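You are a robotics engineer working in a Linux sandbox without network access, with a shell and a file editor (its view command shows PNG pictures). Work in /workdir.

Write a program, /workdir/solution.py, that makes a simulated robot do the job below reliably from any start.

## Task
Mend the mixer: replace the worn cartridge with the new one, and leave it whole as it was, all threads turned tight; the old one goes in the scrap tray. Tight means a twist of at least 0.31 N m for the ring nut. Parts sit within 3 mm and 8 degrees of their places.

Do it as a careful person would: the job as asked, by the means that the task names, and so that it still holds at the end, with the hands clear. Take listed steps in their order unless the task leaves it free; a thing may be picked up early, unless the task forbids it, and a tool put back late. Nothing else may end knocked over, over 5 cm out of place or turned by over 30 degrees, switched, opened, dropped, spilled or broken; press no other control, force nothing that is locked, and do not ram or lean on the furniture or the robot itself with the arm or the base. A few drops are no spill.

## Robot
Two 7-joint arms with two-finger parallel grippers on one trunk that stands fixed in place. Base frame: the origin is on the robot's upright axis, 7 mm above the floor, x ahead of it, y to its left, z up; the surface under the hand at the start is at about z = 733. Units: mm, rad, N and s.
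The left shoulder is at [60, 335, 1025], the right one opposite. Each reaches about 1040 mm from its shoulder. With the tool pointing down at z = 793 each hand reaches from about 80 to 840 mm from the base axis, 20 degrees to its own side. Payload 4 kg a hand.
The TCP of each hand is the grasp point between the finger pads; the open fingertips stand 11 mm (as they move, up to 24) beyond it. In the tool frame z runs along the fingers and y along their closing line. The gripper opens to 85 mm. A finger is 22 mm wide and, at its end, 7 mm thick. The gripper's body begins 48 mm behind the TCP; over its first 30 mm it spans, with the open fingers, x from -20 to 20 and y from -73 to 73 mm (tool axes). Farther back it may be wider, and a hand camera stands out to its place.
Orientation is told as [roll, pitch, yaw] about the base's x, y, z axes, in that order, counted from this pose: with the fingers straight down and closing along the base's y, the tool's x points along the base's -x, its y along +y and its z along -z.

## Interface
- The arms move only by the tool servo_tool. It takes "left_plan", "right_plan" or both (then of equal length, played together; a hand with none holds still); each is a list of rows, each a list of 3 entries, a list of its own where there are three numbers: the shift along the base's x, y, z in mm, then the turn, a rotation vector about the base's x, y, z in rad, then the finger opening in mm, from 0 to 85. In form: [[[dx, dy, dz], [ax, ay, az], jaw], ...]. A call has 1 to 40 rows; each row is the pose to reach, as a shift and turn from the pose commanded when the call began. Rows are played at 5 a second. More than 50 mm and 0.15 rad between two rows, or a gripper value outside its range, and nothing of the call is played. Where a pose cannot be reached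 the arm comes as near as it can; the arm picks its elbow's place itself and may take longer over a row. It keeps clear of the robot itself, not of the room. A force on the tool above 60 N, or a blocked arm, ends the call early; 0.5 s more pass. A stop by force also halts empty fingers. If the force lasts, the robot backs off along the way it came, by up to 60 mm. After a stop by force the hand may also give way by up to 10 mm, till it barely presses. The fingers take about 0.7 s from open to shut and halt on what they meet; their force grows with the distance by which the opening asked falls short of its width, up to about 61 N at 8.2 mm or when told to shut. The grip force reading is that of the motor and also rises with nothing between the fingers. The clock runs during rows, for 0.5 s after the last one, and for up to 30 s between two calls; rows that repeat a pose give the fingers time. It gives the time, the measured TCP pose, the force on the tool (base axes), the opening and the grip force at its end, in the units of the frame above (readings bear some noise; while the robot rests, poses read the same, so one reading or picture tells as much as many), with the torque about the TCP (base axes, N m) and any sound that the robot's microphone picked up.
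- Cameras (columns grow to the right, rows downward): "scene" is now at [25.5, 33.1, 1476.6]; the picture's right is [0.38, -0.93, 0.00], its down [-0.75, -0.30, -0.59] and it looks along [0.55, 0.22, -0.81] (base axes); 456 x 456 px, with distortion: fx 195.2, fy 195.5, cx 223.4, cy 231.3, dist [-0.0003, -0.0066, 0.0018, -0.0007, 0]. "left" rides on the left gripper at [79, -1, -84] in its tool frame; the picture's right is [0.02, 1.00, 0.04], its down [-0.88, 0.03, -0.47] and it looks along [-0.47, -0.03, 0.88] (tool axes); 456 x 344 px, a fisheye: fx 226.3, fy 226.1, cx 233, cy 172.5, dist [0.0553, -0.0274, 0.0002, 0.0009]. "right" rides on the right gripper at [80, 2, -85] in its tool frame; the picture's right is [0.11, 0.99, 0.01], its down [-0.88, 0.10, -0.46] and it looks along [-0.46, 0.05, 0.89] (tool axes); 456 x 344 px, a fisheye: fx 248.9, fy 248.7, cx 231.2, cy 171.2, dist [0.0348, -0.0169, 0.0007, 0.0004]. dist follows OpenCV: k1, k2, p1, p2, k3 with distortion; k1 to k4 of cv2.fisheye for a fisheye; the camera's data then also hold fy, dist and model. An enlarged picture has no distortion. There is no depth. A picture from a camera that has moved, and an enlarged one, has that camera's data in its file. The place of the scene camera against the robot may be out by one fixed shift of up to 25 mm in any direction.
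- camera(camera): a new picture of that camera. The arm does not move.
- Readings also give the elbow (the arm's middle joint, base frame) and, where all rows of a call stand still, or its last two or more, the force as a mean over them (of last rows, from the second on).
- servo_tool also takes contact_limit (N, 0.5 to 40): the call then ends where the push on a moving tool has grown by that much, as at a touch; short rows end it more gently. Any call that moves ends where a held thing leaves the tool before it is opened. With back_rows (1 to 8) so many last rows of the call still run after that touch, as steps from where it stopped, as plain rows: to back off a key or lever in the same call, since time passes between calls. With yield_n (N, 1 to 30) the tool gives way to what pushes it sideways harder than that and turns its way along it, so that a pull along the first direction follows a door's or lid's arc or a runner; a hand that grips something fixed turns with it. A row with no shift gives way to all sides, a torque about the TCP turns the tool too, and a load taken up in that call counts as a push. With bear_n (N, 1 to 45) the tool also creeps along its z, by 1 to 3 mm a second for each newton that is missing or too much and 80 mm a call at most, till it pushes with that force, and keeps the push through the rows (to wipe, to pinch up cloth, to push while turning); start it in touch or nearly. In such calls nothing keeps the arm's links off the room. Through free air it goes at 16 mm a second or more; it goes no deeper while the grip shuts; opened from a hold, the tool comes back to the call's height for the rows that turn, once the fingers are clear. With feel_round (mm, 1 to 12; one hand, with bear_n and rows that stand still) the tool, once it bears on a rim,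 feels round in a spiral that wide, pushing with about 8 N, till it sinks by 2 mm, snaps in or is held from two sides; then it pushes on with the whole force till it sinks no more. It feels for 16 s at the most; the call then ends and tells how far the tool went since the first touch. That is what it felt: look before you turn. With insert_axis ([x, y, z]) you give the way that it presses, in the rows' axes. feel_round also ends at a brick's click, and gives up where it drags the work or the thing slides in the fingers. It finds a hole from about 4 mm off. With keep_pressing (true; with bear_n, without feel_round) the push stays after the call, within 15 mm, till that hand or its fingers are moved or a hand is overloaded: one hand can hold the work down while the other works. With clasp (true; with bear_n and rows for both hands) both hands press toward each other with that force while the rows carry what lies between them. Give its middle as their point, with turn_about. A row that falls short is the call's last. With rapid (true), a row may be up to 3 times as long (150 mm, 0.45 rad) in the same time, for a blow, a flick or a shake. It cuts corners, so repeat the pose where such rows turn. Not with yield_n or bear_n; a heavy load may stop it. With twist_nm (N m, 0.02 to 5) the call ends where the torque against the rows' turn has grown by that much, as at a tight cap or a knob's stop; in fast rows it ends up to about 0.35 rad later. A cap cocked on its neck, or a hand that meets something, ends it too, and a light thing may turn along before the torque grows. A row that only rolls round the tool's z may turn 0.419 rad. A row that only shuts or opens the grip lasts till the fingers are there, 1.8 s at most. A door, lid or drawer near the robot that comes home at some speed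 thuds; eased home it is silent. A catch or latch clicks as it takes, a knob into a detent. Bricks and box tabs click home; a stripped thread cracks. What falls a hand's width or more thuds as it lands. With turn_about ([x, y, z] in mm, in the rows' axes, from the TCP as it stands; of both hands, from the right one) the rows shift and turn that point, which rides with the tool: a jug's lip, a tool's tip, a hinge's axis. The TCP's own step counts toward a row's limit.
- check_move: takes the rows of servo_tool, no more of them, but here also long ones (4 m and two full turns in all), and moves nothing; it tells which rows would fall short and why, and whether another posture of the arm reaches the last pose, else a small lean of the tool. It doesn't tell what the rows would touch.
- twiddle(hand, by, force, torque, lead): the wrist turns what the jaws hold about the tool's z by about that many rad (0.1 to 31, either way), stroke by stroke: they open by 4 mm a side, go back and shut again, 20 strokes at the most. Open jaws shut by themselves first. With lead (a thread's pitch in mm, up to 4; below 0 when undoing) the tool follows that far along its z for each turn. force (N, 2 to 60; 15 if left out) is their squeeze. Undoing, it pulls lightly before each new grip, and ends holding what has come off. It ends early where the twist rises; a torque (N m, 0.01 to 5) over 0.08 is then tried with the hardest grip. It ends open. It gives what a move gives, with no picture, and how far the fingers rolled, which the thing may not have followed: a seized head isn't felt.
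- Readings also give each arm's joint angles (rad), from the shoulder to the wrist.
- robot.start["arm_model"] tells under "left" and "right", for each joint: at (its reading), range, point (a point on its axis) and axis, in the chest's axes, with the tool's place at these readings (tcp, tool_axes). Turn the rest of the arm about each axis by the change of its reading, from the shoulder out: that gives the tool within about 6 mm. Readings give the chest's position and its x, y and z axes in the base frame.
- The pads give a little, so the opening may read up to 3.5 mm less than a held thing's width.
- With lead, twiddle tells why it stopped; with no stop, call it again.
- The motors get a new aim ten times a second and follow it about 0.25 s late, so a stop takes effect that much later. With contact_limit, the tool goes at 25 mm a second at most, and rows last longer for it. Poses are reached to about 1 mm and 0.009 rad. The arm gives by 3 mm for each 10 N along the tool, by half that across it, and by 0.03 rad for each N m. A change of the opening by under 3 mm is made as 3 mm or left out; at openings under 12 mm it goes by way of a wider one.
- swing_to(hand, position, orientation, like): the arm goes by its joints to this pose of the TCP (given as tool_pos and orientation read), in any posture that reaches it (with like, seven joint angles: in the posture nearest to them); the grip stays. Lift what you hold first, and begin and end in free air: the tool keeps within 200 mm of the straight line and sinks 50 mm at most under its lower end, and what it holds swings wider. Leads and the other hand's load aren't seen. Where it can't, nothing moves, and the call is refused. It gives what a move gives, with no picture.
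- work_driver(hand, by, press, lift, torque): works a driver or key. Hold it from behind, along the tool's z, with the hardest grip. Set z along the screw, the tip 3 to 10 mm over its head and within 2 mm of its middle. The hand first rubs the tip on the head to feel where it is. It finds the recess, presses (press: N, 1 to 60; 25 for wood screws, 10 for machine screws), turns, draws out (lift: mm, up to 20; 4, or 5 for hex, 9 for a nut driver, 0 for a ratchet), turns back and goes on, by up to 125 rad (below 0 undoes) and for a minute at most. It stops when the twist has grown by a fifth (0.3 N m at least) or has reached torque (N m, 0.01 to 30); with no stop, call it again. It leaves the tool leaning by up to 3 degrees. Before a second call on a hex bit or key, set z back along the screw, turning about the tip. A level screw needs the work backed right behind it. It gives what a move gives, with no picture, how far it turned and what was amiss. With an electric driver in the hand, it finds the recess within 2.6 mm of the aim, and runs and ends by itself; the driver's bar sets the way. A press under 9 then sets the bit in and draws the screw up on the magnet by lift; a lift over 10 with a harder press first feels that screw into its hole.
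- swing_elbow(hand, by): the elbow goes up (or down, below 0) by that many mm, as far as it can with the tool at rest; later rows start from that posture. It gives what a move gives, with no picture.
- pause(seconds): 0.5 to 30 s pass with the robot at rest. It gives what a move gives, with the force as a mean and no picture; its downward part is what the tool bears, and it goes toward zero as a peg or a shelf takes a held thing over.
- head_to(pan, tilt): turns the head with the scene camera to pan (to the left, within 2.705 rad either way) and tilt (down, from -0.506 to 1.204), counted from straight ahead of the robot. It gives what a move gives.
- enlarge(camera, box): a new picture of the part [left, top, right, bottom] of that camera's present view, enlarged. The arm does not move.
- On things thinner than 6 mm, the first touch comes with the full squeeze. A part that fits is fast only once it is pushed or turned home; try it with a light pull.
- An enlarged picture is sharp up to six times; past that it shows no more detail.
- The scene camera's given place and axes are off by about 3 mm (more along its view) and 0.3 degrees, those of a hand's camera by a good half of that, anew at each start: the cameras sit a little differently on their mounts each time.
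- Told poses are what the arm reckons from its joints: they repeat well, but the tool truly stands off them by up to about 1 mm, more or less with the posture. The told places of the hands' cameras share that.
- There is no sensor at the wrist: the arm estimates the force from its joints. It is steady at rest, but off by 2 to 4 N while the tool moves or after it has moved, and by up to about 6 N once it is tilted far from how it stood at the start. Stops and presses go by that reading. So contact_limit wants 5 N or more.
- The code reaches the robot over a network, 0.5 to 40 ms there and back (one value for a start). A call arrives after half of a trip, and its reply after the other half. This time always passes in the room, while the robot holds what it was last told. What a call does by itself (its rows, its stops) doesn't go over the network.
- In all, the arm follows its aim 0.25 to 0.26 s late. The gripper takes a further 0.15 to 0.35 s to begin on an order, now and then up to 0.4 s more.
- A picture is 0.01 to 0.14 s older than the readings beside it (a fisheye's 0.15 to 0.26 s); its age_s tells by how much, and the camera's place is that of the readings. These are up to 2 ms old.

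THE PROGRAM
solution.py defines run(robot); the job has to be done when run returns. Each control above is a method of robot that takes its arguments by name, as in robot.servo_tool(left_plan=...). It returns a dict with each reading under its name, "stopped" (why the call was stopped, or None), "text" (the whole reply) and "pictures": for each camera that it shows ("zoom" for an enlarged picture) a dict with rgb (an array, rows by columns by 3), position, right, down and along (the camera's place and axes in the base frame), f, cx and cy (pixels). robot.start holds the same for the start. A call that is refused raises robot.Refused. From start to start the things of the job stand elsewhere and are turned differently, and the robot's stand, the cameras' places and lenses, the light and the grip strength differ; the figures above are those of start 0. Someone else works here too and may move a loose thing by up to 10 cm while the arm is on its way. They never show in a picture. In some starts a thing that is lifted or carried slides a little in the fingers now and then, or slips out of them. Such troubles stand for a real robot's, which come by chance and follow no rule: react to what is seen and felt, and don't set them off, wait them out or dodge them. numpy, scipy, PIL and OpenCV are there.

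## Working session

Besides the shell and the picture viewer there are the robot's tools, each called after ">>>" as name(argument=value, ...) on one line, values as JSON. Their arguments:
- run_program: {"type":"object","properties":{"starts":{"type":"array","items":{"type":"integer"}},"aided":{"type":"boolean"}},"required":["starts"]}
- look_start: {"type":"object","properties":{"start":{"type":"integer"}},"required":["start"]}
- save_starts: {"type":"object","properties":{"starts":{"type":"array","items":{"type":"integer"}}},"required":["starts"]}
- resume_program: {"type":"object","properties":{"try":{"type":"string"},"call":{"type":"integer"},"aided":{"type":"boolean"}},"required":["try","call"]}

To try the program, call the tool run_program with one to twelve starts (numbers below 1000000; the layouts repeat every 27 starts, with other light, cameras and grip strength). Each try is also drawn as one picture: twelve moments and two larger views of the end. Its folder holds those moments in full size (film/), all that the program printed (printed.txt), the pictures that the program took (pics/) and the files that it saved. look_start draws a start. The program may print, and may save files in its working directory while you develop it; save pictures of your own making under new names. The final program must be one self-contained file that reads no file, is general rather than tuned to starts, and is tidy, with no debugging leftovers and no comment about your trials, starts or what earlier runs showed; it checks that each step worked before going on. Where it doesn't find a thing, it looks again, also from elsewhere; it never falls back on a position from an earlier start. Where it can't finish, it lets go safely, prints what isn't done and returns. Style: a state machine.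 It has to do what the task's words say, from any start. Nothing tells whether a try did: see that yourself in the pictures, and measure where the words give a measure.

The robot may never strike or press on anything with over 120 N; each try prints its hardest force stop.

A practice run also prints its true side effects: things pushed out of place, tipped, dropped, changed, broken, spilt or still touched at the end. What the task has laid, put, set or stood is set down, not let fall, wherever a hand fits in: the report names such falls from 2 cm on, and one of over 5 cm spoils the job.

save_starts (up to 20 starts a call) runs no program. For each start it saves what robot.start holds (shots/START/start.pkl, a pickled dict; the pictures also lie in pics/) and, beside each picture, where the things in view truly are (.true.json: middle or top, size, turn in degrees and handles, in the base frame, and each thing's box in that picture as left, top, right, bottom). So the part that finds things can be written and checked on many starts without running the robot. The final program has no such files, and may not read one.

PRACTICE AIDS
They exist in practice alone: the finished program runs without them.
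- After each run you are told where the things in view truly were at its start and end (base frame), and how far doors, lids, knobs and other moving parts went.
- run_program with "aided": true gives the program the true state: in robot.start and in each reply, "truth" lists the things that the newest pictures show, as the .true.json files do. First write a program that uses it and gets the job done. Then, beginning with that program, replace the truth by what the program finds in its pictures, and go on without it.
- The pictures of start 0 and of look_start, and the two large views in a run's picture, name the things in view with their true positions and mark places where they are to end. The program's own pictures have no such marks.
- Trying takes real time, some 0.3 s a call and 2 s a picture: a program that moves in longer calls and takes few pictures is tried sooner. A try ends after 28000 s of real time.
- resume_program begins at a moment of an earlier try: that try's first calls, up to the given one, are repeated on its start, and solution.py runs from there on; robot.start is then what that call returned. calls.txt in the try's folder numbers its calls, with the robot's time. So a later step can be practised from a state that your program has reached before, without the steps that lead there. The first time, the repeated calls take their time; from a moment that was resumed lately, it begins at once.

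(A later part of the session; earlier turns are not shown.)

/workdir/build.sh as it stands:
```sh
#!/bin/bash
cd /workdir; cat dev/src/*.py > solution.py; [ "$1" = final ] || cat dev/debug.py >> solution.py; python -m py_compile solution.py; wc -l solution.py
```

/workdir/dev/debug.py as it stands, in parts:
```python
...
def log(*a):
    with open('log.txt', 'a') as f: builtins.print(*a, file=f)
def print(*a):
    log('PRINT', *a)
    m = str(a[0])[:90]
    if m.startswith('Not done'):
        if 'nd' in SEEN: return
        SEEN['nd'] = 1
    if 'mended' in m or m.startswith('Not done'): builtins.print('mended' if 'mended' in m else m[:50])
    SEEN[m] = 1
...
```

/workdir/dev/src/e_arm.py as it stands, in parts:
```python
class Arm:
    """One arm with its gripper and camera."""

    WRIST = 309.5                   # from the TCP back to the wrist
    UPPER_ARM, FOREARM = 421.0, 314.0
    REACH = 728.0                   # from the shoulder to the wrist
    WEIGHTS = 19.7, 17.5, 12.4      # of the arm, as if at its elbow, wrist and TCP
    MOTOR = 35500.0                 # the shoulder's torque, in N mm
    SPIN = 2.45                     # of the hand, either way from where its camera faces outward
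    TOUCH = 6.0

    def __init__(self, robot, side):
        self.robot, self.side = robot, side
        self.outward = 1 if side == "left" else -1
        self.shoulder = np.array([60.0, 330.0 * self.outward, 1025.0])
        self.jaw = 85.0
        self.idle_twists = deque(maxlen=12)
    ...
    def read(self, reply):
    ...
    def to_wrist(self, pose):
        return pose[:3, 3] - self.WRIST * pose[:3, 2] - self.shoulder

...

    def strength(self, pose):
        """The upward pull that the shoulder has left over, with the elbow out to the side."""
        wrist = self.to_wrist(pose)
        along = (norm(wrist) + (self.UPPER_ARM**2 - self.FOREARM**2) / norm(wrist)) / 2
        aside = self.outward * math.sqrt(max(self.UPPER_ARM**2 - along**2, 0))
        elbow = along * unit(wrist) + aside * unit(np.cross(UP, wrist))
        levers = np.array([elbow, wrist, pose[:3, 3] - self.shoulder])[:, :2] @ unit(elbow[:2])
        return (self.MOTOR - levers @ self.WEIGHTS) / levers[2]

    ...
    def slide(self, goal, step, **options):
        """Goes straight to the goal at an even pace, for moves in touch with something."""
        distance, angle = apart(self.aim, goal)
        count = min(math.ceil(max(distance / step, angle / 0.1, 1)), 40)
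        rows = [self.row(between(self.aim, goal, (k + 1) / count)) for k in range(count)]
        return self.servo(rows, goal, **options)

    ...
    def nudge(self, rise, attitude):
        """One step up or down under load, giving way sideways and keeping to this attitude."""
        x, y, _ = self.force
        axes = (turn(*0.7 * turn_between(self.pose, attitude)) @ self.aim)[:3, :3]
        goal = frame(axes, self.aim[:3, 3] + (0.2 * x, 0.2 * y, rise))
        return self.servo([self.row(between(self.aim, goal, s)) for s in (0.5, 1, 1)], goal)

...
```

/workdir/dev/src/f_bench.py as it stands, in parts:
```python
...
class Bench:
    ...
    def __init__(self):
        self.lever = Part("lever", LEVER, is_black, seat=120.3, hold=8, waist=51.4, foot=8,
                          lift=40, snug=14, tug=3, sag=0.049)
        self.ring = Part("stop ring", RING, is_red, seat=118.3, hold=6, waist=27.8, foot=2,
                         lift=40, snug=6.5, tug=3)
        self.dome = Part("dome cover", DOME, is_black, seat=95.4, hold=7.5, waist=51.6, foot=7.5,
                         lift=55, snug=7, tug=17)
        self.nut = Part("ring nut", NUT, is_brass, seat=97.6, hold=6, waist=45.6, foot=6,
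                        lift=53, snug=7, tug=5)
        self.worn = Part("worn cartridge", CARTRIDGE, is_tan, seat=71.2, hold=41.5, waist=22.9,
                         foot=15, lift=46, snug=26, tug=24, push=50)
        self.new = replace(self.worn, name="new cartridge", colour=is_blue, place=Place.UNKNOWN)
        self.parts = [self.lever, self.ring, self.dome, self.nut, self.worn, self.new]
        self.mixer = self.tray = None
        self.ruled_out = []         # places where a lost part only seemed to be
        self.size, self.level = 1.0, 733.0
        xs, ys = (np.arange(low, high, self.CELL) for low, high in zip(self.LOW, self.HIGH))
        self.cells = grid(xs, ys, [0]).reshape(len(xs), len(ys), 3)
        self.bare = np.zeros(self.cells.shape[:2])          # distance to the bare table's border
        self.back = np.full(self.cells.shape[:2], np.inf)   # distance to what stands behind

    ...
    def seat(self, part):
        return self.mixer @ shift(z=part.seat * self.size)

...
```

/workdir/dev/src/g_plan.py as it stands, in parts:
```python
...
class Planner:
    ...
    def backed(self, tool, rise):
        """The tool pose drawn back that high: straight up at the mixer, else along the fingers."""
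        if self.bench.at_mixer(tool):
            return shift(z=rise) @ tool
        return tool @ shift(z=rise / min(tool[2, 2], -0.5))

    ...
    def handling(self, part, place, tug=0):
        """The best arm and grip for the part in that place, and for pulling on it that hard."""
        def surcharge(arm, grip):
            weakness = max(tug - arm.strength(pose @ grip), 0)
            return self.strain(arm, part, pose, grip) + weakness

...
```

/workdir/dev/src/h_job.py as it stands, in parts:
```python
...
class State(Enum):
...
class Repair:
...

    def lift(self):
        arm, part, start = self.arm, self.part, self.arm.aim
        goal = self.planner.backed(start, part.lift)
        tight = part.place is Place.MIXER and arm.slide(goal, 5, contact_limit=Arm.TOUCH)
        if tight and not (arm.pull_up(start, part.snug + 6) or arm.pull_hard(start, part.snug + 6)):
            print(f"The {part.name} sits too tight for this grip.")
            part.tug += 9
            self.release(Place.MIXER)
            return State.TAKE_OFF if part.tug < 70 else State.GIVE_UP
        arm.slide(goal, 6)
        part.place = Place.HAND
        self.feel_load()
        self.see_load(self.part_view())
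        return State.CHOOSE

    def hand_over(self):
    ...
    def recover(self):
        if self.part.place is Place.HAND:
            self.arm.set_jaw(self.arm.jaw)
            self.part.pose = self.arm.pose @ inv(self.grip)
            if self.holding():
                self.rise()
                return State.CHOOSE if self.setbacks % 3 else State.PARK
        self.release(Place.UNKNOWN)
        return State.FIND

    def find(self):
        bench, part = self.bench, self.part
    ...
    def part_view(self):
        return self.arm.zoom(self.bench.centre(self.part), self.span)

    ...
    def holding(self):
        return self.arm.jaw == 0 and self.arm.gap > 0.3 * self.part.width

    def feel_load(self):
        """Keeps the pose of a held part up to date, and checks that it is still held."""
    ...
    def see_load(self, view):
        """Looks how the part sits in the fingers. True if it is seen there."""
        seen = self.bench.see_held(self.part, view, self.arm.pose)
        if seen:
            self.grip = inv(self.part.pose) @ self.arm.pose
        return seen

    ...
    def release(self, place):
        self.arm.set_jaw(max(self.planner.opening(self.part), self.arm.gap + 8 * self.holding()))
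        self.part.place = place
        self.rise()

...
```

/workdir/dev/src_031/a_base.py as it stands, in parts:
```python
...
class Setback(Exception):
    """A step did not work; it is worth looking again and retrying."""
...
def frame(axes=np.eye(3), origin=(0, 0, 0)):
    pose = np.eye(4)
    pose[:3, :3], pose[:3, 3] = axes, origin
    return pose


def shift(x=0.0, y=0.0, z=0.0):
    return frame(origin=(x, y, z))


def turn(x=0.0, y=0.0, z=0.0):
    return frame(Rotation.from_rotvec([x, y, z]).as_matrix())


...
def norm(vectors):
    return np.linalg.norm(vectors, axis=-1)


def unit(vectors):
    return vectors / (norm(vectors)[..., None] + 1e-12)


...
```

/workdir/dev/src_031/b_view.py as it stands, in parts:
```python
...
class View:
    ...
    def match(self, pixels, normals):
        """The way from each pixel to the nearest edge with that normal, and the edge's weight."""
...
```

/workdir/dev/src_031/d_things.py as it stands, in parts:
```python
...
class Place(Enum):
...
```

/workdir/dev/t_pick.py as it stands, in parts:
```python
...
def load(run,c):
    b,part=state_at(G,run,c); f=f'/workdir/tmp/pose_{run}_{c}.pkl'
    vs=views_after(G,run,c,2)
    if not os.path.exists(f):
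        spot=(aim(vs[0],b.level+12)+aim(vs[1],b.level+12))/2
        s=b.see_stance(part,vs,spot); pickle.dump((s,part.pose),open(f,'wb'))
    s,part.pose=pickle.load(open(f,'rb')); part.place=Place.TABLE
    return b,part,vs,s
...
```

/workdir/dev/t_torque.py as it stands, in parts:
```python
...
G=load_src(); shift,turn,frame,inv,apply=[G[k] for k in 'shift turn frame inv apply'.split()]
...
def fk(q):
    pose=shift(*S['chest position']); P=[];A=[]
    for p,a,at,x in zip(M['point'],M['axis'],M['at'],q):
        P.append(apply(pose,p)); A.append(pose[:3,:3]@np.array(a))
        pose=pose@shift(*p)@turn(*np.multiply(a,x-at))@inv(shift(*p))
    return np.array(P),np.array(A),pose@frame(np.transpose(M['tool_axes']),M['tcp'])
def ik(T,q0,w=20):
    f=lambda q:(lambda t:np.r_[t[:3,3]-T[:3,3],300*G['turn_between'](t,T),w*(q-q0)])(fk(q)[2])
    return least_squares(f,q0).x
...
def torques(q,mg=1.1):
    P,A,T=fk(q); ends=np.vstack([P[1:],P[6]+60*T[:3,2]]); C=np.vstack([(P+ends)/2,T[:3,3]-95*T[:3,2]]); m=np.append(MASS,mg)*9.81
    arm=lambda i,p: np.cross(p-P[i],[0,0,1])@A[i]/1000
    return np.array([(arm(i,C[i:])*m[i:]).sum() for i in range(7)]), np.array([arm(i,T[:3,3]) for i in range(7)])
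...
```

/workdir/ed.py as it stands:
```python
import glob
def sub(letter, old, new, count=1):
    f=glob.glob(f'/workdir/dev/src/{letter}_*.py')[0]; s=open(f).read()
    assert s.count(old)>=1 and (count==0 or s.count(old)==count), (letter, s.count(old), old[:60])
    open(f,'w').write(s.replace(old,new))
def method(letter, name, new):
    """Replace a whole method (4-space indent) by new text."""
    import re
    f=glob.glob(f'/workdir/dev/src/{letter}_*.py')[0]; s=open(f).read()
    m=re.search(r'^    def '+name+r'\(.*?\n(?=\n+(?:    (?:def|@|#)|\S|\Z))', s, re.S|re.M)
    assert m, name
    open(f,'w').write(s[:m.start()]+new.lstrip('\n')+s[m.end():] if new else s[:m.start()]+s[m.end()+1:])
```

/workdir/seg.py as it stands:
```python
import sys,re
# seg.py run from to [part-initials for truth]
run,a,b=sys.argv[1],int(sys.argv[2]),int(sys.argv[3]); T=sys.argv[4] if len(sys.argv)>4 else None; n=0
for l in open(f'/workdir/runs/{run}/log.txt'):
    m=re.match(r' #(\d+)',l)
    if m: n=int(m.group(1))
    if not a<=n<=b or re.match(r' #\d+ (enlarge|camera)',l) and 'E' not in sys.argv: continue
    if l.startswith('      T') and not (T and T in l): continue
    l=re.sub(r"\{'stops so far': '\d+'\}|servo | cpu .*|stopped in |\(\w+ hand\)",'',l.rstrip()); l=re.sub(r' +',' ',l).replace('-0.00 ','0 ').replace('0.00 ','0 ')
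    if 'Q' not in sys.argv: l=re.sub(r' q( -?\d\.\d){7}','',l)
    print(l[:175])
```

```bash
cd /workdir && for r in 032_start82 032_start111; do grep -B1 "\-2[0-9]\.[0-9]|" runs/$r/log.txt | grep servo | grep " 3\.0|" | sed 's/.*->//' | cut -c1-120; echo; done; python - <<'EOF'
import pickle,glob
S=pickle.load(open(glob.glob('/workdir/shots/*/start.pkl')[0],'rb'))
import numpy as np; np.set_printoptions(precision=2,suppress=True,linewidth=200)
for k,v in S['arm_model']['left'].items(): print(k,np.array(v).tolist())
EOF
```

```text
 683.0 137.4 879.0 | 0.000 0.883 2.161 F 5.1 -6.3 -26.6 Tz 0.28 gap 22.1 q -0.7 1.3 -1.3 1.7 1.2 0.4 0.1  
 682.8 138.2 877.7 | 0.002 1.036 2.152 F 5.3 -5.6 -21.8 Tz 0.24 gap 22.4 q -0.7 1.4 -1.3 1.7 1.3 0.3 0.1  
 682.9 138.7 878.8 | 0.004 1.038 2.121 F 7.1 -3.8 -25.6 Tz -0.17 gap 22.4 q -0.7 1.4 -1.4 1.7 1.2 0.4 0.2  
 682.8 138.7 879.6 | -0.005 1.035 2.112 F 6.0 -4.4 -24.9 Tz -0.21 gap 22.4 q -0.7 1.5 -1.4 1.7 1.3 0.4 0.2  
 682.7 138.5 882.5 | 0.000 1.033 2.119 F 6.0 -4.7 -21.7 Tz 0.18 gap 22.1 q -0.7 1.4 -1.4 1.7 1.3 0.4 0.2  

 696.4 71.9 862.2 | 0.002 0.297 1.997 F 1.0 -1.6 -16.3 Tz 0.07 gap 50.0 q 0.2 0.9 -0.2 1.0 -0.0 1.0 0.9  
 692.8 74.6 876.2 | 0.004 0.443 2.253 F 1.8 -1.0 -23.7 Tz 0.29 gap 22.4 q -0.2 1.1 -1.2 1.3 1.0 0.9 -0.0  
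 692.7 75.0 876.6 | 0.005 0.446 2.252 F 1.7 0.9 -22.4 Tz -0.16 gap 22.4 q -0.3 1.3 -1.5 1.3 1.3 1.1 -0.1  
 689.9 78.0 876.2 | 0.004 0.739 2.260 F 3.1 -3.2 -35.4 Tz 0.2 gap 22.4 q -0.5 1.3 -1.4 1.6 1.5 0.7 -0.3  
 690.4 82.3 872.3 | 0.000 1.035 2.042 F 5.7 -4.8 -18.9 Tz 0.67 gap 22.1 q -0.6 1.5 -1.5 1.6 1.3 0.4 0.3  
 687.1 79.9 874.3 | 0.000 1.037 2.262 F 5.4 -4.7 -20.9 Tz -0.13 gap 22.4 q -0.3 1.0 -0.7 1.8 0.9 -0.3 -0.0  
 686.0 79.8 874.3 | 0.002 1.035 2.273 F 4.2 -5.4 -20.9 Tz 0.21 gap 22.4 q -0.3 1.0 -0.6 1.8 0.9 -0.3 -0.0  

at [0.5503, 0.10228, -0.04992, 1.36048, 0.00367, 1.67918, 2.54102]
range [[-3.05433, 3.05433], [-2.19911, 2.19911], [-3.05433, 3.05433], [0.03491, 2.53073], [-3.05433, 3.05433], [-2.04204, 2.04204], [-3.05433, 3.05433]]
point [[60.0, 330.0, -128.4], [62.8, 334.6, 0.0], [84.5, 328.8, 209.3], [99.2, 312.3, 418.6], [266.7, 190.1, 441.1], [353.5, 130.6, 452.6], [353.2, 130.3, 285.1]]
axis [[0.0, 0.0, -1.0], [0.5229, 0.8524, 0.0], [0.087, -0.0534, 0.9948], [0.5646, 0.8254, -0.0051], [0.8209, -0.5608, 0.108], [0.5642, 0.8256, -0.0015], [-0.0011, -0.0011, -1.0]]
slides [False, False, False, False, False, False, False]
tcp [353.1, 130.1, 143.1]
tool_axes [[-1.0, -0.0011, 0.0011], [-0.0011, 1.0, -0.0011], [-0.0011, -0.0011, -1.0]]
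```

```bash
cd /workdir/dev && cat > t_torque2.py <<'EOF'
from t_torque import *
np.set_printoptions(precision=2,suppress=True,linewidth=200)
def rows(run):
    L=[l for l in open(f'/workdir/runs/{run}/log.txt') if re.match(r' #\d+ (servo|swing)',l)]
    for a,b in zip(L,L[1:]):
        if ' 3.0|' in a and re.search(r' -(1[89]|2\d)\.\d\|',b):
            m=re.match(r' #(\d+) servo l.*-> (.*) \| (.*) F (.*) Tz.* q ((?:\S+ ){7})',a)
            if not m: continue
            p,o,F,q=[np.array(list(map(float,g.split()))) for g in m.groups()[1:]]
            T=frame(G['Rotation'].from_euler('xyz',o).as_matrix(),p)@turn(y=np.pi); yield m.group(1),T,ik(T,q),F,o
if __name__=='__main__':
  for run in ('031_start82','032_start82','032_start111'):
    for n,T,q,F,o in rows(run):
        g,j=torques(q); P,A,_=fk(q); tau=g+np.array([np.cross(T[:3,3]-P[i],-F)@A[i]/1000 for i in range(7)])
        print(run[-3:],n,F,f'lean {o[1]:.2f} yaw {o[2]:.2f} q',q[:6],'tau',tau[1:].round(1),'elbow z',P[3,2].round())
EOF
python t_torque2.py
```

```text
t82 160 [  2.8  -0.3 -24.6] lean 0.29 yaw 2.42 q [-0.22  1.07 -1.13  1.23  0.98  1.08] tau [-36.9 -15.9 -10.9  -0.2  -2.7  -0. ] elbow z 1232.0
t82 182 [  1.9   0.1 -29.9] lean 0.45 yaw 2.42 q [-0.32  1.01 -1.1   1.43  0.99  0.81] tau [-37.3 -19.  -13.8   0.3  -5.3  -0. ] elbow z 1253.0
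t82 205 [  2.1  -0.1 -23.8] lean 0.44 yaw 2.94 q [-0.11  0.87 -0.84  1.49  1.08  0.78] tau [-35.9 -11.5 -14.6   2.3  -2.7  -0. ] elbow z 1300.0
t82 228 [  3.6  -0.5 -28.8] lean 0.59 yaw 2.69 q [-0.22  0.82 -0.8   1.67  1.21  0.45] tau [-36.4 -13.7 -16.1   1.8  -4.6  -0. ] elbow z 1314.0
t82 266 [  3.3  -1.3 -25.9] lean 0.74 yaw 2.68 q [ 0.26  0.65  0.03  1.85  1.03 -0.18] tau [-37.3  -1.  -16.8  -1.   -4.7   0. ] elbow z 1359.0
t82 292 [  6.8  -1.9 -27.3] lean 0.89 yaw 2.69 q [ 0.07  0.7  -0.23  1.97  0.2  -0.38] tau [-36.5  -5.4 -14.3   0.3  -8.1   0. ] elbow z 1347.0
t82 317 [  2.7   0.4 -35.1] lean 1.04 yaw 2.69 q [-0.37  0.99 -0.87  2.06 -0.25 -0.73] tau [-36.  -20.5 -12.8   6.6  -7.2  -0. ] elbow z 1258.0
t82 405 [  5.8   0.9 -23.1] lean 1.04 yaw 2.94 q [ 0.2   0.78 -0.28  2.07 -0.37 -0.79] tau [-34.4  -5.  -11.8   2.5  -7.9  -0. ] elbow z 1327.0
t82 430 [  5.4   1.6 -26.5] lean 1.04 yaw 2.94 q [ 0.19  0.77 -0.28  2.07 -0.37 -0.79] tau [-36.6  -5.5 -13.3   2.8  -8.8  -0. ] elbow z 1327.0
t82 159 [  3.    0.2 -27.6] lean 0.45 yaw 1.90 q [-0.37  1.27 -1.43  1.18  1.02  1.16] tau [-37.3 -21.5  -6.4  -3.1  -4.1  -0. ] elbow z 1157.0
t82 169 [  1.5   1.  -22. ] lean 0.45 yaw 1.89 q [-0.37  1.3  -1.5   1.18  1.09  1.21] tau [-34.7 -19.6  -4.9  -2.6  -3.9   0. ] elbow z 1143.0
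t82 190 [  3.9  -0.6 -32. ] lean 0.60 yaw 2.52 q [-0.39  0.99 -1.11  1.63  1.3   0.61] tau [-35.7 -20.6 -13.5   1.8  -6.1  -0. ] elbow z 1259.0
t82 200 [ -0.3  -0.9 -29.9] lean 0.59 yaw 2.52 q [-0.46  1.26 -1.49  1.62  1.59  0.97] tau [-34.5 -24.1  -8.4   3.6  -5.8  -0. ] elbow z 1161.0
t82 221 [  5.1  -6.3 -26.6] lean 0.88 yaw 2.16 q [-0.66  1.27 -1.31  1.67  1.2   0.42] tau [-29.3 -23.7  -6.4  -0.4  -7.7  -0. ] elbow z 1155.0
t82 231 [  6.3  -6.9 -22.4] lean 0.89 yaw 2.15 q [-0.67  1.34 -1.4   1.67  1.31  0.49] tau [-27.5 -22.2  -4.1  -0.4  -6.5   0. ] elbow z 1129.0
t82 249 [  5.3  -5.6 -21.8] lean 1.04 yaw 2.15 q [-0.73  1.39 -1.34  1.72  1.31  0.28] tau [-26.2 -23.1  -2.7  -0.4  -7.8  -0. ] elbow z 1109.0
t82 259 [  4.5  -4.6 -15.5] lean 1.04 yaw 2.15 q [-0.73  1.42 -1.38  1.73  1.38  0.32] tau [-24.  -20.1  -1.8  -0.3  -6.4  -0. ] elbow z 1096.0
t82 277 [  7.1  -3.8 -25.6] lean 1.04 yaw 2.12 q [-0.74  1.44 -1.4   1.69  1.24  0.36] tau [-27.1 -26.   -0.6  -1.2  -8.4  -0. ] elbow z 1088.0
t82 287 [  6.   -4.4 -24.9] lean 1.03 yaw 2.11 q [-0.74  1.46 -1.44  1.7   1.3   0.4 ] tau [-27.  -25.7  -0.7  -1.1  -8.5  -0. ] elbow z 1077.0
t82 305 [  6.1  -3.9 -26.6] lean 1.04 yaw 2.12 q [-0.73  1.39 -1.36  1.69  1.13  0.32] tau [-27.7 -26.3  -2.1  -1.2  -8.6  -0. ] elbow z 1105.0
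t82 315 [  6.   -4.7 -21.7] lean 1.03 yaw 2.12 q [-0.74  1.44 -1.42  1.7   1.28  0.38] tau [-26.  -23.8  -1.1  -0.9  -7.6   0. ] elbow z 1085.0
111 87 [  1.   -1.6 -16.3] lean 0.30 yaw 2.00 q [ 0.19  0.94 -0.22  1.04 -0.05  0.98] tau [-36.9  -3.9 -14.7  -1.4  -1.2  -0. ] elbow z 1276.0
111 173 [  1.8  -1.  -23.7] lean 0.44 yaw 2.25 q [-0.23  1.11 -1.17  1.29  1.01  0.91] tau [-36.2 -17.5 -10.9  -0.2  -4.3  -0. ] elbow z 1218.0
111 183 [  1.7   0.9 -22.4] lean 0.45 yaw 2.25 q [-0.27  1.28 -1.48  1.29  1.32  1.12] tau [-35.2 -19.9  -5.6  -0.1  -4.6  -0. ] elbow z 1152.0
111 204 [  2.1  -3.9 -33.6] lean 0.74 yaw 2.26 q [-0.4   1.09 -1.11  1.6   1.19  0.42] tau [-36.9 -23.1 -13.8   0.7  -8.4  -0. ] elbow z 1226.0
111 214 [  3.1  -3.2 -35.4] lean 0.74 yaw 2.26 q [-0.46  1.29 -1.41  1.59  1.5   0.7 ] tau [-36.5 -28.3  -7.9   1.7  -8.5  -0. ] elbow z 1148.0
111 235 [  6.5  -4.4 -25.4] lean 1.04 yaw 2.05 q [-0.61  1.43 -1.36  1.61  1.13  0.34] tau [-29.2 -25.9  -1.2  -1.4  -8.    0. ] elbow z 1089.0
111 245 [  5.7  -4.8 -18.9] lean 1.03 yaw 2.04 q [-0.61  1.51 -1.46  1.6   1.28  0.44] tau [-26.8 -22.6   0.2  -1.2  -6.7  -0. ] elbow z 1058.0
111 263 [  5.4  -4.7 -20.9] lean 1.04 yaw 2.26 q [-0.34  0.98 -0.7   1.8   0.92 -0.31] tau [-30.5 -14.2  -9.6   0.1  -7.8  -0. ] elbow z 1263.0
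111 273 [  2.8  -1.7 -37.3] lean 1.04 yaw 2.27 q [-0.54  1.24 -1.15  1.8  -0.6  -0.22] tau [-34.2 -30.4  -8.5   2.8   3.2  -0. ] elbow z 1167.0
111 291 [  4.2  -5.4 -20.9] lean 1.03 yaw 2.27 q [-0.32  0.96 -0.66  1.81  0.91 -0.33] tau [-31.  -13.1 -10.5  -0.1  -7.8  -0. ] elbow z 1269.0
```

```bash
cd /workdir/dev && cat > t_torque3.py <<'EOF'
from t_torque2 import *
UP=np.array([0,0,1.]); unit,norm=G['unit'],G['norm']
SH=np.array([60,330,1025.]); W=np.array([19.7,17.5,12.4]); LIM=np.array([36.,36,36,8.3,8.3])*1e3
def elbow(T,sw):
    w=T[:3,3]-309.5*T[:3,2]-SH; d=norm(w); al=(d+(421**2-314**2)/d)/2; r=np.sqrt(max(421**2-al**2,0))
    side=unit(np.cross(UP,w)); up=np.cross(unit(w),side)
    return al*unit(w)+r*(np.cos(sw)*up+np.sin(sw)*side)
def limits(T,e):
    t=T[:3,3]-SH; w=t-309.5*T[:3,2]; f=w-e
    ax=[(0,np.cross(UP,e)),(0,e),(1,np.cross(e,f)),(1,f),(2,np.cross(f,T[:3,2]))]; P=[0*e,e,w]; pts=np.array([e,w,t]); out=[]
    for (k,a),L in zip(ax,LIM):
        lev=(pts[k:]-P[k])@np.cross(UP,unit(a)); lev=lev*np.sign(lev[-1]); out.append((L-lev@W[k:])/max(lev[-1],1))
    return np.array(out), np.arccos(unit(f)@T[:3,2])
if __name__=='__main__':
  for run in ('031_start82','032_start82','032_start111'):
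    print([(round(-F[2]),round(limits(T,fk(q)[0][3]-SH)[0].min())) for n,T,q,F,o in rows(run)])
  for m in [(692,124),(698,66),(723,171),(635,48),(649,429)]:
    res=[]
    for lean in np.arange(0,1.6,0.15):
      best=None
      for yaw in np.arange(0,2*np.pi,0.13):
        T=G['tool_pose']((*m,858),yaw,-lean)@shift(z=-19)
        if norm(T[:3,3]-309.5*T[:3,2]-SH)>728: continue
        for sw in np.arange(-1.8,1.8,0.1):
            l,q6=limits(T,elbow(T,sw)); c=(round(l.min()),round(yaw,2),round(sw,1),round(q6,2))
            best=max(best or c,c)
      res.append(f'{lean:.2f}:'+' '.join(map(str,best)))
    print(m,*res,sep=' | ')
EOF
python t_torque3.py
```

```text
[(25, 23), (30, 28), (24, 24), (29, 28), (26, 23), (27, 22), (35, 35), (23, 21), (26, 21)]
[(28, 26), (22, 25), (32, 33), (30, 35), (27, 22), (22, 22), (22, 19), (16, 19), (26, 20), (25, 19), (27, 20), (22, 19)]
[(16, 15), (24, 24), (22, 25), (34, 28), (35, 30), (25, 21), (19, 20), (21, 19), (37, 43), (21, 19)]
(692, 124) | 0.00:15 6.24 1.5 1.76 | 0.15:19 3.38 -1.0 1.33 | 0.30:24 3.25 -1.1 1.16 | 0.45:29 3.38 -1.1 0.95 | 0.60:35 3.38 -1.2 0.81 | 0.75:41 2.47 1.3 0.79 | 0.90:46 2.47 1.3 0.68 | 1.05:49 3.25 -1.1 0.4 | 1.20:47 3.25 -1.1 0.46 | 1.35:44 3.25 -1.2 0.54 | 1.50:45 3.25 -1.8 0.4
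(698, 66) | 0.00:12 6.24 1.7 1.83 | 0.15:16 3.12 -1.1 1.41 | 0.30:20 3.25 -1.1 1.19 | 0.45:25 3.25 -1.3 1.1 | 0.60:30 3.25 -1.2 0.83 | 0.75:35 3.12 -1.2 0.68 | 0.90:40 3.12 -1.2 0.56 | 1.05:45 3.12 -1.3 0.56 | 1.20:45 3.25 -1.1 0.27 | 1.35:43 2.34 1.2 0.52 | 1.50:44 3.12 -1.8 0.47
(723, 171) | 0.00:13 6.24 1.6 1.8 | 0.15:17 3.38 -1.1 1.4 | 0.30:21 3.51 -1.1 1.19 | 0.45:26 3.51 -1.2 1.03 | 0.60:32 3.38 -1.3 0.9 | 0.75:37 3.25 -1.2 0.71 | 0.90:42 3.25 -1.3 0.67 | 1.05:46 2.47 1.2 0.41 | 1.20:46 2.47 1.1 0.41 | 1.35:43 2.47 1.2 0.49 | 1.50:43 3.38 -1.8 0.28
(635, 48) | 0.00:18 6.24 1.5 1.75 | 0.15:22 3.51 -1.1 1.37 | 0.30:28 3.12 -1.1 1.14 | 0.45:34 3.25 -1.2 1.0 | 0.60:41 3.12 -1.2 0.82 | 0.75:46 2.99 -1.2 0.76 | 0.90:53 3.12 -1.1 0.45 | 1.05:53 3.12 -1.0 0.39 | 1.20:48 3.64 -1.0 0.54 | 1.35:45 3.12 -1.2 0.56 | 1.50:46 3.12 -1.8 0.4
(649, 429) | 0.00:24 6.24 1.5 1.73 | 0.15:30 3.77 -1.2 1.37 | 0.30:36 4.03 -1.2 1.18 | 0.45:44 3.9 -1.1 0.9 | 0.60:51 3.64 -1.1 0.78 | 0.75:58 3.64 -1.1 0.67 | 0.90:63 3.77 -0.9 0.31 | 1.05:60 2.86 0.9 0.43 | 1.20:51 3.77 -1.1 0.5 | 1.35:46 3.77 -1.5 0.49 | 1.50:48 3.77 -1.7 0.4
```

```bash
cd /workdir && grep -B2 -h "blocked" runs/*/log.txt | grep "#" | sed 's/ Tz.*STOP/ STOP/; s/ Tz.*//' | cut -c1-200 | tail -30; python seg.py 032_start111 262 305 "T worn" Q | grep -v "fit see\|likelier\| T worn" | cut -c1-175 | sed -n '1,14p;34,50p'
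```

```text
 #150 swing l t256.3   -> 693.9 259.8 885.2 | 0.023 0.014 1.552 F 1.8 -2.0 -2.9
 #151 servo l t258.9 8x[-0.3 -0.2 43.6|0.01 -0.02 -0.00|0]  -> 693.8 259.9 886.5 | 0.025 0.014 1.555 F 1.4 -1.2 -3.6 STOP stopped in row 8 (left hand): the arm was blocked; the comma {'stops so far': 
 #152 swing l t260.7   -> 693.7 260.0 886.4 | 0.024 0.016 1.557 F 1.8 -1.1 -3.4
 #153 servo l t263.3 8x[-0.1 -0.4 42.4|0.01 -0.03 -0.00|0]  -> 693.8 259.9 887.1 | 0.023 0.012 1.555 F 1.5 -0.5 -3.9 STOP stopped in row 8 (left hand): the arm was blocked; the comma {'stops so far': 
 #151 servo l t261.3 2x[0.0 0.0 0.0|0.00 0.00 0.00|0]  -> 716.8 174.2 870.5 | 0.000 0.301 2.780 F -0.4 1.5 0.8
 #152 servo l t263.9 8x[0.0 0.0 46.0|0.00 0.00 0.00|0]  -> 717.0 174.8 872.5 | 0.019 0.269 2.789 F 2.6 -0.6 -3.0 STOP stopped in row 8 (left hand): the arm was blocked; the comma {'stops so far': '1'}
 #153 swing l t265.5   -> 716.9 174.8 872.4 | 0.018 0.267 2.791 F 4.2 -0.7 -3.5
 #154 servo l t268.1 8x[0.5 -0.4 43.4|0.01 -0.04 -0.01|0]  -> 716.8 174.8 873.0 | 0.019 0.266 2.787 F 4.3 -1.6 -3.6 STOP stopped in row 8 (left hand): the arm was blocked; the comma {'stops so far': '
 #155 swing l t269.5   -> 716.7 174.9 872.9 | 0.019 0.266 2.787 F 5.0 -2.7 -3.3
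 #156 servo l t272.2 8x[0.7 -0.4 42.9|0.01 -0.04 -0.00|0]  -> 716.6 175.1 873.5 | 0.017 0.263 2.791 F 3.4 -1.1 -4.4 STOP stopped in row 8 (left hand): the arm was blocked; the comma {'stops so far': '
 #174 servo l t311.7 8x[0.0 0.0 46.0|0.00 0.00 0.00|0]  -> 708.1 177.6 868.0 | 0.030 0.995 2.789 F 3.7 -2.5 0.6 STOP stopped in row 8 (left hand): the arm was blocked; the comma {'stops so far': '4'}
 #175 swing l t314.0   -> 708.0 177.5 868.0 | 0.021 0.997 2.784 F 3.7 -3.4 0.1
 #176 servo l t316.8 8x[-0.6 -0.1 43.2|-0.01 -0.06 0.00|0]  -> 708.0 177.9 869.8 | 0.047 0.994 2.810 F 3.9 -2.4 0.6 STOP stopped in row 8 (left hand): the arm was blocked; the comma {'stops so far': '
 #181 servo l t322.6 3x[0.0 0.0 12.0|0.00 0.00 0.00|0]  -> 708.2 178.0 874.1 | 0.070 0.986 2.836 F 3.5 -1.7 0.5 STOP stopped in row 3 (left hand): the arm was blocked; the comma {'stops so far': '6'}
 #182 servo l t323.5 2x[0.0 0.0 0.0|0.00 0.00 0.00|0]  -> 708.2 178.1 874.1 | 0.073 0.988 2.840 F 3.0 -1.7 0.5
 #183 servo l t325.5 5x[0.0 0.0 46.0|0.00 0.00 0.00|0]  -> 708.5 178.6 877.4 | 0.104 0.930 2.875 F 3.8 -1.0 -2.9 STOP stopped in row 5 (left hand): the arm was blocked; the comma {'stops so far': '7'}
 #185 servo l t327.7 5x[0.0 0.0 48.0|0.00 0.00 0.00|0]  -> 709.3 178.8 880.1 | 0.145 0.874 2.917 F 3.8 -2.8 -3.2 STOP stopped in row 5 (left hand): the arm was blocked; the comma {'stops so far': '8'}
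 #186 servo l t328.6 2x[0.0 0.0 0.0|0.00 0.00 0.00|0]  -> 709.3 178.8 880.1 | 0.145 0.874 2.917 F 4.0 -2.8 -3.2
 #187 servo l t330.6 5x[0.0 0.0 46.0|0.00 0.00 0.00|0]  -> 710.3 179.0 882.7 | 0.175 0.821 2.948 F 5.5 -1.7 -6.4 STOP stopped in row 5 (left hand): the arm was blocked; the comma {'stops so far': '9'}
 #189 servo l t332.8 5x[0.0 0.0 48.0|0.00 0.00 0.00|0]  -> 710.9 179.4 885.2 | 0.211 0.766 2.981 F 4.1 -1.8 -4.6 STOP stopped in row 5 (left hand): the arm was blocked; the comma {'stops so far': '10'
 #251 servo l t410.5 3x[-1.2 0.6 -5.0|0.00 0.01 -0.00|0]  -> 692.7 127.3 877.9 | -0.007 0.150 1.630 F -6.8 2.7 48.9
 #252 servo l t412.1 3x[-1.4 0.5 -1.7|0.00 0.01 0.00|0]  -> 692.7 127.3 877.8 | -0.003 0.150 1.632 F -3.8 1.1 3.6 STOP stopped in row 3 (left hand): the arm was blocked; the comma {'stops so far': '1'
 #281 servo l t455.2 3x[-0.8 0.0 -5.0|0.00 0.00 -0.00|0]  -> 722.5 171.1 866.9 | -0.017 -0.002 1.454 F -3.9 0.1 48.4
 #282 servo l t456.8 3x[-0.8 0.0 -2.0|0.00 0.01 -0.00|0]  -> 722.7 171.3 866.9 | -0.014 0.000 1.450 F -3.3 -1.1 4.4 STOP stopped in row 3 (left hand): the arm was blocked; the comma {'stops so far': '
 #364 servo l t566.5 3x[-0.0 0.0 -5.0|0.00 -0.00 0.00|0]  -> 698.8 67.0 874.3 | 0.006 -0.002 1.473 F -5.4 1.8 38.9
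 #365 servo l t567.7 3x[-1.1 0.4 -5.0|0.00 -0.00 0.00|0]  -> 698.7 67.0 874.2 | -0.002 0.000 1.473 F -0.9 0.7 44.4
 #366 servo l t569.3 3x[-0.2 0.1 -4.4|0.00 0.00 0.00|0]  -> 698.7 67.0 874.1 | -0.001 -0.002 1.476 F -3.1 1.2 3.2 STOP stopped in row 3 (left hand): the arm was blocked; the comma {'stops so far': '1'
 #247 servo l t382.4 3x[-1.0 0.4 -5.0|0.00 0.00 -0.00|0]  -> 723.5 171.6 869.4 | -0.012 0.003 1.462 F -3.9 1.6 48.9
 #248 servo l t383.5 3x[-0.8 0.3 -1.7|0.00 0.01 -0.00|0]  -> 723.5 171.6 869.3 | -0.011 0.003 1.461 F -2.9 2.2 50.0
 #249 servo l t385.1 3x[-0.6 0.4 -1.0|0.00 0.01 0.00|0]  -> 723.7 171.6 869.3 | -0.002 0.005 1.459 F -2.7 0.8 1.3 STOP stopped in row 3 (left hand): the arm was blocked; the comma {'stops so far': '1'
 #262 l t390.4 3x[0.9 -0.9 3.0|-0.01 0 -0.00|0] -> 687.1 79.9 874.2 | 0.000 1.035 2.262 F 4.7 -4.6 -20.6 Tz -0.22 gap 22.4 q -0.3 1.0 -0.7 1.8 0.9 -0.3 -0.0
 #263 l t391.5 3x[0.9 -0.9 3.0|-0.01 -0.01 -0.00|0] -> 687.1 79.9 874.3 | 0.000 1.037 2.262 F 5.4 -4.7 -20.9 Tz -0.13 gap 22.4 q -0.3 1.0 -0.7 1.8 0.9 -0.3 -0.0
 #264 l t392.7 3x[-2.2 2.9 -23.3|0.03 0.03 -0.00|0] -> 687.0 80.0 874.1 | 0.000 1.047 2.264 F -5.2 4.7 -5.3 Tz -0.29 gap 22.4 q -0.3 1.0 -0.7 1.8 0.9 -0.3 -0.0
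 #265 swing l t397.3 -> 687.9 79.5 874.5 | -0.002 1.045 2.262 F -6.4 0.0 -5.2 Tz -0.22 gap 22.4 q -0.5 1.2 -1.2 1.8 -0.6 -0.2 1.8
 #266 l t398.4 3x[-1.3 0.0 3.0|0 0 -0.00|0] -> 687.9 79.6 874.5 | -0.003 1.051 2.262 F -0.9 -0.9 -9.1 Tz 0.6 gap 22.4 q -0.5 1.3 -1.2 1.8 -0.6 -0.2 1.8
 #267 l t399.5 3x[-0.2 -0.2 3.0|0 0 -0.00|0] -> 687.8 79.7 874.6 | -0.003 1.051 2.260 F 1.3 -0.5 -13.2 Tz 0.02 gap 22.4 q -0.5 1.3 -1.2 1.8 -0.6 -0.2 1.8
 #268 l t400.6 3x[0.3 -0.1 3.0|0 0 -0.00|0] -> 687.7 79.8 874.7 | -0.002 1.049 2.260 F 2.0 -1.3 -17.8 Tz 0.0 gap 22.4 q -0.5 1.2 -1.2 1.8 -0.6 -0.2 1.8
 #269 l t401.7 3x[0.4 -0.3 3.0|0 0 -0.00|0] -> 687.8 79.8 874.9 | 0.004 1.044 2.263 F 0.4 -1.7 -20.5 Tz 0.53 gap 22.4 q -0.5 1.2 -1.1 1.8 -0.6 -0.2 1.8
 #270 l t402.9 3x[0.1 -0.3 3.0|0 0 0.00|0] -> 687.8 79.8 875.3 | 0.002 1.039 2.263 F 1.0 -0.8 -24.3 Tz 0.48 gap 22.4 q -0.5 1.2 -1.2 1.8 -0.6 -0.2 1.8
 #271 l t404.0 3x[0.2 -0.2 3.0|-0.01 -0.01 0.00|0] -> 687.7 80.0 875.3 | 0.002 1.042 2.264 F 1.3 -1.5 -29.0 Tz 0.37 gap 22.4 q -0.5 1.2 -1.2 1.8 -0.6 -0.2 1.8
 #272 l t405.1 3x[0.3 -0.3 3.0|0 0 -0.00|0] -> 687.8 80.0 875.5 | 0.009 1.038 2.267 F 1.2 -1.7 -33.0 Tz 0.31 gap 22.4 q -0.5 1.2 -1.1 1.8 -0.6 -0.2 1.8
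 #273 l t406.2 3x[0.2 -0.3 3.0|0 -0.01 0.00|0] -> 687.5 80.2 876.2 | 0.002 1.044 2.267 F 2.8 -1.7 -37.3 Tz 0.02 gap 22.4 q -0.5 1.2 -1.2 1.8 -0.6 -0.2 1.8
 #274 l t407.3 3x[0.4 2.0 -22.1|0.02 0.02 0.00|0] -> 687.5 80.2 876.2 | 0.003 1.047 2.267 F -4.1 0.0 -6.8 Tz 0.56 gap 22.4 q -0.5 1.2 -1.2 1.8 -0.6 -0.2 1.8
 #275 swing l t412.1 -> 687.5 80.3 875.8 | 0.007 1.054 2.264 F 0.4 1.2 -1.1 Tz 0.32 gap 22.4 q -0.3 1.0 -0.7 1.8 1.0 -0.4 -0.1
 #293 swing l t438.9 -> 686.3 79.7 874.6 | -0.006 1.049 2.267 F -6.6 1.0 -5.4 Tz 0.17 gap 22.4 q -0.5 1.2 -1.1 1.8 -0.5 -0.2 1.7
 #294 l t440.0 3x[-1.3 0.2 3.0|0 0 -0.00|0] -> 686.4 79.8 874.6 | 0.000 1.049 2.271 F -2.8 -2.1 -10.8 Tz 0.24 gap 22.4 q -0.5 1.2 -1.1 1.8 -0.5 -0.2 1.7
 #295 l t441.1 3x[-0.6 -0.4 3.0|0 0 -0.00|0] -> 686.3 79.8 874.7 | -0.001 1.049 2.271 F 1.8 -1.3 -15.5 Tz 0.01 gap 22.4 q -0.5 1.2 -1.1 1.8 -0.5 -0.2 1.7
 #296 l t442.2 3x[0.4 -0.3 3.0|0 0 -0.00|0] -> 686.5 79.8 874.8 | -0.002 1.046 2.271 F 1.6 -0.4 -19.1 Tz -0.45 gap 22.4 q -0.5 1.2 -1.1 1.8 -0.5 -0.2 1.7
 #297 l t443.4 3x[0.3 -0.1 3.0|0 0 -0.00|0] -> 686.6 79.7 875.0 | 0.000 1.040 2.274 F 2.1 -1.3 -23.4 Tz 0.13 gap 22.4 q -0.5 1.2 -1.1 1.8 -0.5 -0.2 1.7
 #298 l t444.5 3x[0.4 -0.3 3.0|-0.01 0 -0.00|0] -> 686.6 79.9 875.1 | 0.005 1.042 2.278 F 2.4 -1.3 -26.4 Tz 0.04 gap 22.4 q -0.5 1.2 -1.1 1.8 -0.5 -0.2 1.7
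 #299 l t445.6 3x[0.5 -0.3 3.0|0 0 -0.00|0] -> 686.7 79.9 875.2 | 0.010 1.042 2.281 F -0.3 -0.2 -31.2 Tz 0.07 gap 22.4 q -0.5 1.2 -1.1 1.8 -0.5 -0.2 1.7
 #300 l t446.7 3x[-0.1 -0.0 3.0|0 -0.01 -0.00|0] -> 686.8 80.1 875.5 | 0.012 1.044 2.279 F -0.2 -1.3 -35.0 Tz -0.08 gap 22.4 q -0.5 1.2 -1.1 1.8 -0.5 -0.2 1.7
 #301 l t447.8 3x[-0.0 -0.3 3.0|0 -0.01 0.00|0] -> 686.4 80.3 877.8 | 0.016 1.044 2.279 F 0.4 -1.1 -37.9 Tz -0.34 gap 22.4 q -0.5 1.2 -1.1 1.8 -0.5 -0.2 1.7
 #302 l t449.0 3x[0.1 -0.2 3.0|0 -0.01 0.00|0] -> 686.0 80.4 888.7 | 0.000 1.054 2.267 F -3.5 1.4 -29.0 Tz 0.0 gap 22.4 q -0.5 1.2 -1.2 1.8 -0.6 -0.2 1.7
 #303 l t450.1 3x[-0.7 0.3 3.0|0 0 0.00|0] -> 685.1 79.0 908.5 | -0.026 1.084 2.243 F -1.0 0.6 1.6 Tz -0.02 gap 22.4 q -0.6 1.2 -1.2 1.8 -0.6 -0.2 1.7
 #304 l t450.8 1x[0.1 0.5 4.2|0.01 0.03 0.01|0] -> 684.9 79.5 912.7 | -0.007 1.056 2.267 F -1.0 -0.6 1.7 Tz 0.07 gap 22.4 q -0.5 1.1 -1.1 1.8 -0.6 -0.2 1.7
 #305 swing l t456.4 -> 684.7 79.5 912.0 | -0.005 1.056 2.269 F -1.6 -1.8 1.0 Tz 0.13 gap 22.4 q -0.3 0.9 -0.7 1.8 1.0 -0.3 -0.1
```

```bash
cd /workdir && cat > /tmp/e3.py <<'EOF'
import sys; sys.path.insert(0,'/workdir')
from ed import *
sub('e','''    MOTOR = 35500.0                 # the shoulder's torque, in N mm
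''','''    LARGE, SMALL = 36000.0, 8500.0  # torque of the motors at the shoulder and wrist, in N mm
''')
method('e','strength','''
    def strength(self, pose, side):
        """The hardest upward pull with the elbow to the left (1) or right (-1), and its height."""
        wrist, hand = self.to_wrist(pose), self.WRIST * pose[:3, 2]
        along = (norm(wrist) + (self.UPPER_ARM**2 - self.FOREARM**2) / norm(wrist)) / 2
        left, swivel = unit(np.cross(UP, wrist)), np.linspace(0, 1.4 * side, 15)[:, None]
        out = np.sin(swivel) * left + np.cos(swivel) * np.cross(unit(wrist), left)
        elbows = along * unit(wrist) + math.sqrt(max(self.UPPER_ARM**2 - along**2, 0)) * out
        links = np.array(np.broadcast_arrays(elbows, wrist - elbows, hand))
        pulls = np.inf
        for torque, link, axes in (
                (self.LARGE, 0, np.cross(UP, elbows)), (self.LARGE, 0, elbows),
                (self.SMALL, 2, links[1]), (self.SMALL, 2, np.cross(links[1], hand))):
            levers = np.abs((links[link:].cumsum(0) * np.cross(UP, unit(axes))).sum(-1))
            pulls = np.minimum(pulls, (torque - self.WEIGHTS[link:] @ levers) / (levers[-1] + 1))
        return pulls.max(), self.shoulder[2] + elbows[pulls.argmax(), 2]
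''')
method('e','pull_up','''
    def pull_up(self, start, rise, patience=0):
        """Pulls ever harder, then steadily for so many seconds. True if it rose that far."""
        height = start[2, 3] + rise
        while self.pose[2, 3] < height:
            taut = self.aim[2, 3] - self.pose[2, 3] > 29
            if taut and patience > 0:
                self.read(self.robot.pause(seconds=5))
                patience -= 5
            elif taut or self.nudge(3, start):
                break
        risen = self.pose[2, 3] >= height
        self.slide(frame(start[:3, :3], self.pose[:3, 3]), 8)
        return risen
''')
method('e','pull_hard','''
    def pull_hard(self, start, rise, patience):
        """Pulls up with the elbow where the least falls on the motors."""
        side = np.cross(self.to_wrist(start), self.elbow - self.shoulder)[2]
        swing = self.strength(start, np.sign(side))[1] - self.elbow[2]
        self.swing_elbow(swing)
        risen = self.pull_up(start, rise, patience)
        self.swing_elbow(-swing)
        return risen

    def swing_elbow(self, by):
        if abs(by) > 10:
            self.read(self.robot.swing_elbow(hand=self.side, by=float(by)))
''')
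sub('g','arm.strength(pose @ grip), 0)','arm.strength(pose @ grip, arm.outward)[0], 0)')
method('h','lift','''
    def lift(self):
        arm, part, start = self.arm, self.part, self.arm.aim
        goal, rise = self.planner.backed(start, part.lift), part.snug + 6
        tight = part.place is Place.MIXER and arm.slide(goal, 5, contact_limit=Arm.TOUCH)
        if tight and not (arm.pull_up(start, rise)
                          or arm.pull_hard(start, rise, min(30 * self.setbacks, 60))):
            part.tug += 20
            raise Setback(f"the {part.name} sits too tight for this grip")
        arm.slide(goal, 6)
        part.place = Place.HAND
        self.feel_load()
        self.see_load(self.part_view())
        return State.CHOOSE
''')
sub('h','''                return State.CHOOSE if self.setbacks % 3 else State.PARK
''','''                return State.CHOOSE if self.setbacks % 3 else State.PARK
        if self.part.place is Place.MIXER and self.holding():
            self.release(Place.MIXER)
            return State.TAKE_OFF
''')
EOF
python /tmp/e3.py && ./build.sh && cd dev && cat > t_s.py <<'EOF'
from t_torque3 import *
class R: start=S
a=G['Arm'](R,'left')
B=G['Bench'](); P=G['Planner'](B,[a,G['Arm'](R,'right')])
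for m in [(692,124),(698,66),(723,171),(725,10),(632,-103),(720,-60),(649,429)]:
 for yaw in (-1.47,-1.68):
  B.mixer=G['upright']((*m,740),yaw); B.level=740; out=[]
  for part,tug in ((B.dome,17),(B.worn,24),(B.worn,44),(B.worn,64)):
    arm,g=P.handling(part,G['Place'].MIXER,tug); t=B.seat(part)@g; f,z=arm.strength(t,arm.outward); out.append(f"{tug}: lean {np.pi-G['tilt'](t):.2f} yaw {G['heading'](t):.2f} F {f:.0f} z {z:.0f} |")
  print(m,arm.side,*out)
EOF
time python t_s.py
```

```text
2136 solution.py
(692, 124) left 17: lean 0.15 yaw 1.67 F 17 z 1149 | 24: lean 0.30 yaw 2.46 F 24 z 1169 | 44: lean 0.90 yaw 2.46 F 47 z 1128 | 64: lean 1.05 yaw 2.46 F 48 z 1156 |
(692, 124) left 17: lean 0.15 yaw 1.72 F 17 z 1150 | 24: lean 0.30 yaw 2.51 F 24 z 1189 | 44: lean 0.90 yaw 2.51 F 46 z 1101 | 64: lean 1.05 yaw 2.25 F 48 z 1175 |
(698, 66) left 17: lean 0.30 yaw 1.93 F 18 z 1149 | 24: lean 0.45 yaw 2.20 F 24 z 1160 | 44: lean 1.05 yaw 2.46 F 42 z 1128 | 64: lean 1.05 yaw 2.46 F 42 z 1128 |
(698, 66) left 17: lean 0.30 yaw 1.72 F 17 z 1144 | 24: lean 0.45 yaw 2.25 F 25 z 1161 | 44: lean 1.05 yaw 2.25 F 43 z 1149 | 64: lean 1.05 yaw 2.25 F 43 z 1149 |
(723, 171) left 17: lean 0.15 yaw 2.72 F 17 z 1153 | 24: lean 0.45 yaw 2.20 F 25 z 1158 | 44: lean 1.05 yaw 2.46 F 45 z 1126 | 64: lean 1.05 yaw 2.46 F 45 z 1126 |
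(723, 171) left 17: lean 0.15 yaw 2.51 F 17 z 1152 | 24: lean 0.45 yaw 2.25 F 25 z 1159 | 44: lean 1.05 yaw 2.51 F 46 z 1127 | 64: lean 1.05 yaw 2.51 F 46 z 1127 |
(725, 10) left 17: lean 0.45 yaw 2.20 F 17 z 1143 | 24: lean 0.75 yaw 2.20 F 26 z 1110 | 44: lean 1.05 yaw 2.46 F 33 z 1070 | 64: lean 1.05 yaw 2.46 F 33 z 1070 |
(725, 10) left 17: lean 0.45 yaw 2.25 F 18 z 1144 | 24: lean 0.75 yaw 1.99 F 24 z 1106 | 44: lean 1.05 yaw 2.25 F 33 z 1119 | 64: lean 1.05 yaw 2.25 F 33 z 1119 |
(632, -103) right 17: lean 0.00 yaw 1.67 F 21 z 1159 | 24: lean 0.15 yaw 1.41 F 25 z 1189 | 44: lean 0.60 yaw -2.52 F 45 z 1196 | 64: lean 0.90 yaw 0.89 F 57 z 1234 |
(632, -103) right 17: lean 0.00 yaw 1.46 F 21 z 1159 | 24: lean 0.15 yaw 1.46 F 25 z 1170 | 44: lean 0.60 yaw -2.47 F 46 z 1195 | 64: lean 0.90 yaw 0.94 F 54 z 1254 |
(720, -60) right 17: lean 0.30 yaw -2.52 F 17 z 1151 | 24: lean 0.60 yaw 1.15 F 24 z 1123 | 44: lean 1.05 yaw 0.89 F 38 z 1146 | 64: lean 1.05 yaw 0.89 F 38 z 1146 |
(720, -60) right 17: lean 0.30 yaw -2.47 F 17 z 1151 | 24: lean 0.60 yaw 0.94 F 26 z 1148 | 44: lean 1.05 yaw -2.47 F 39 z 1071 | 64: lean 1.05 yaw -2.47 F 39 z 1071 |
(649, 429) left 17: lean 0.00 yaw 1.67 F 24 z 1182 | 24: lean 0.00 yaw 1.67 F 24 z 1188 | 44: lean 0.45 yaw 2.72 F 44 z 1200 | 64: lean 0.90 yaw 2.72 F 60 z 1257 |
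(649, 429) left 17: lean 0.00 yaw 1.46 F 24 z 1182 | 24: lean 0.00 yaw 1.46 F 24 z 1188 | 44: lean 0.45 yaw 2.77 F 44 z 1201 | 64: lean 0.90 yaw 2.77 F 62 z 1237 |
real	0m17.355s
user	0m16.913s
sys	0m0.106s
```

```bash
cd /workdir && python - <<'EOF'
from ed import *
sub('f','snug=7, tug=17','snug=7, tug=19')
sub('f','snug=26, tug=24','snug=26, tug=26')
EOF
./build.sh
```

```text
2136 solution.py
```

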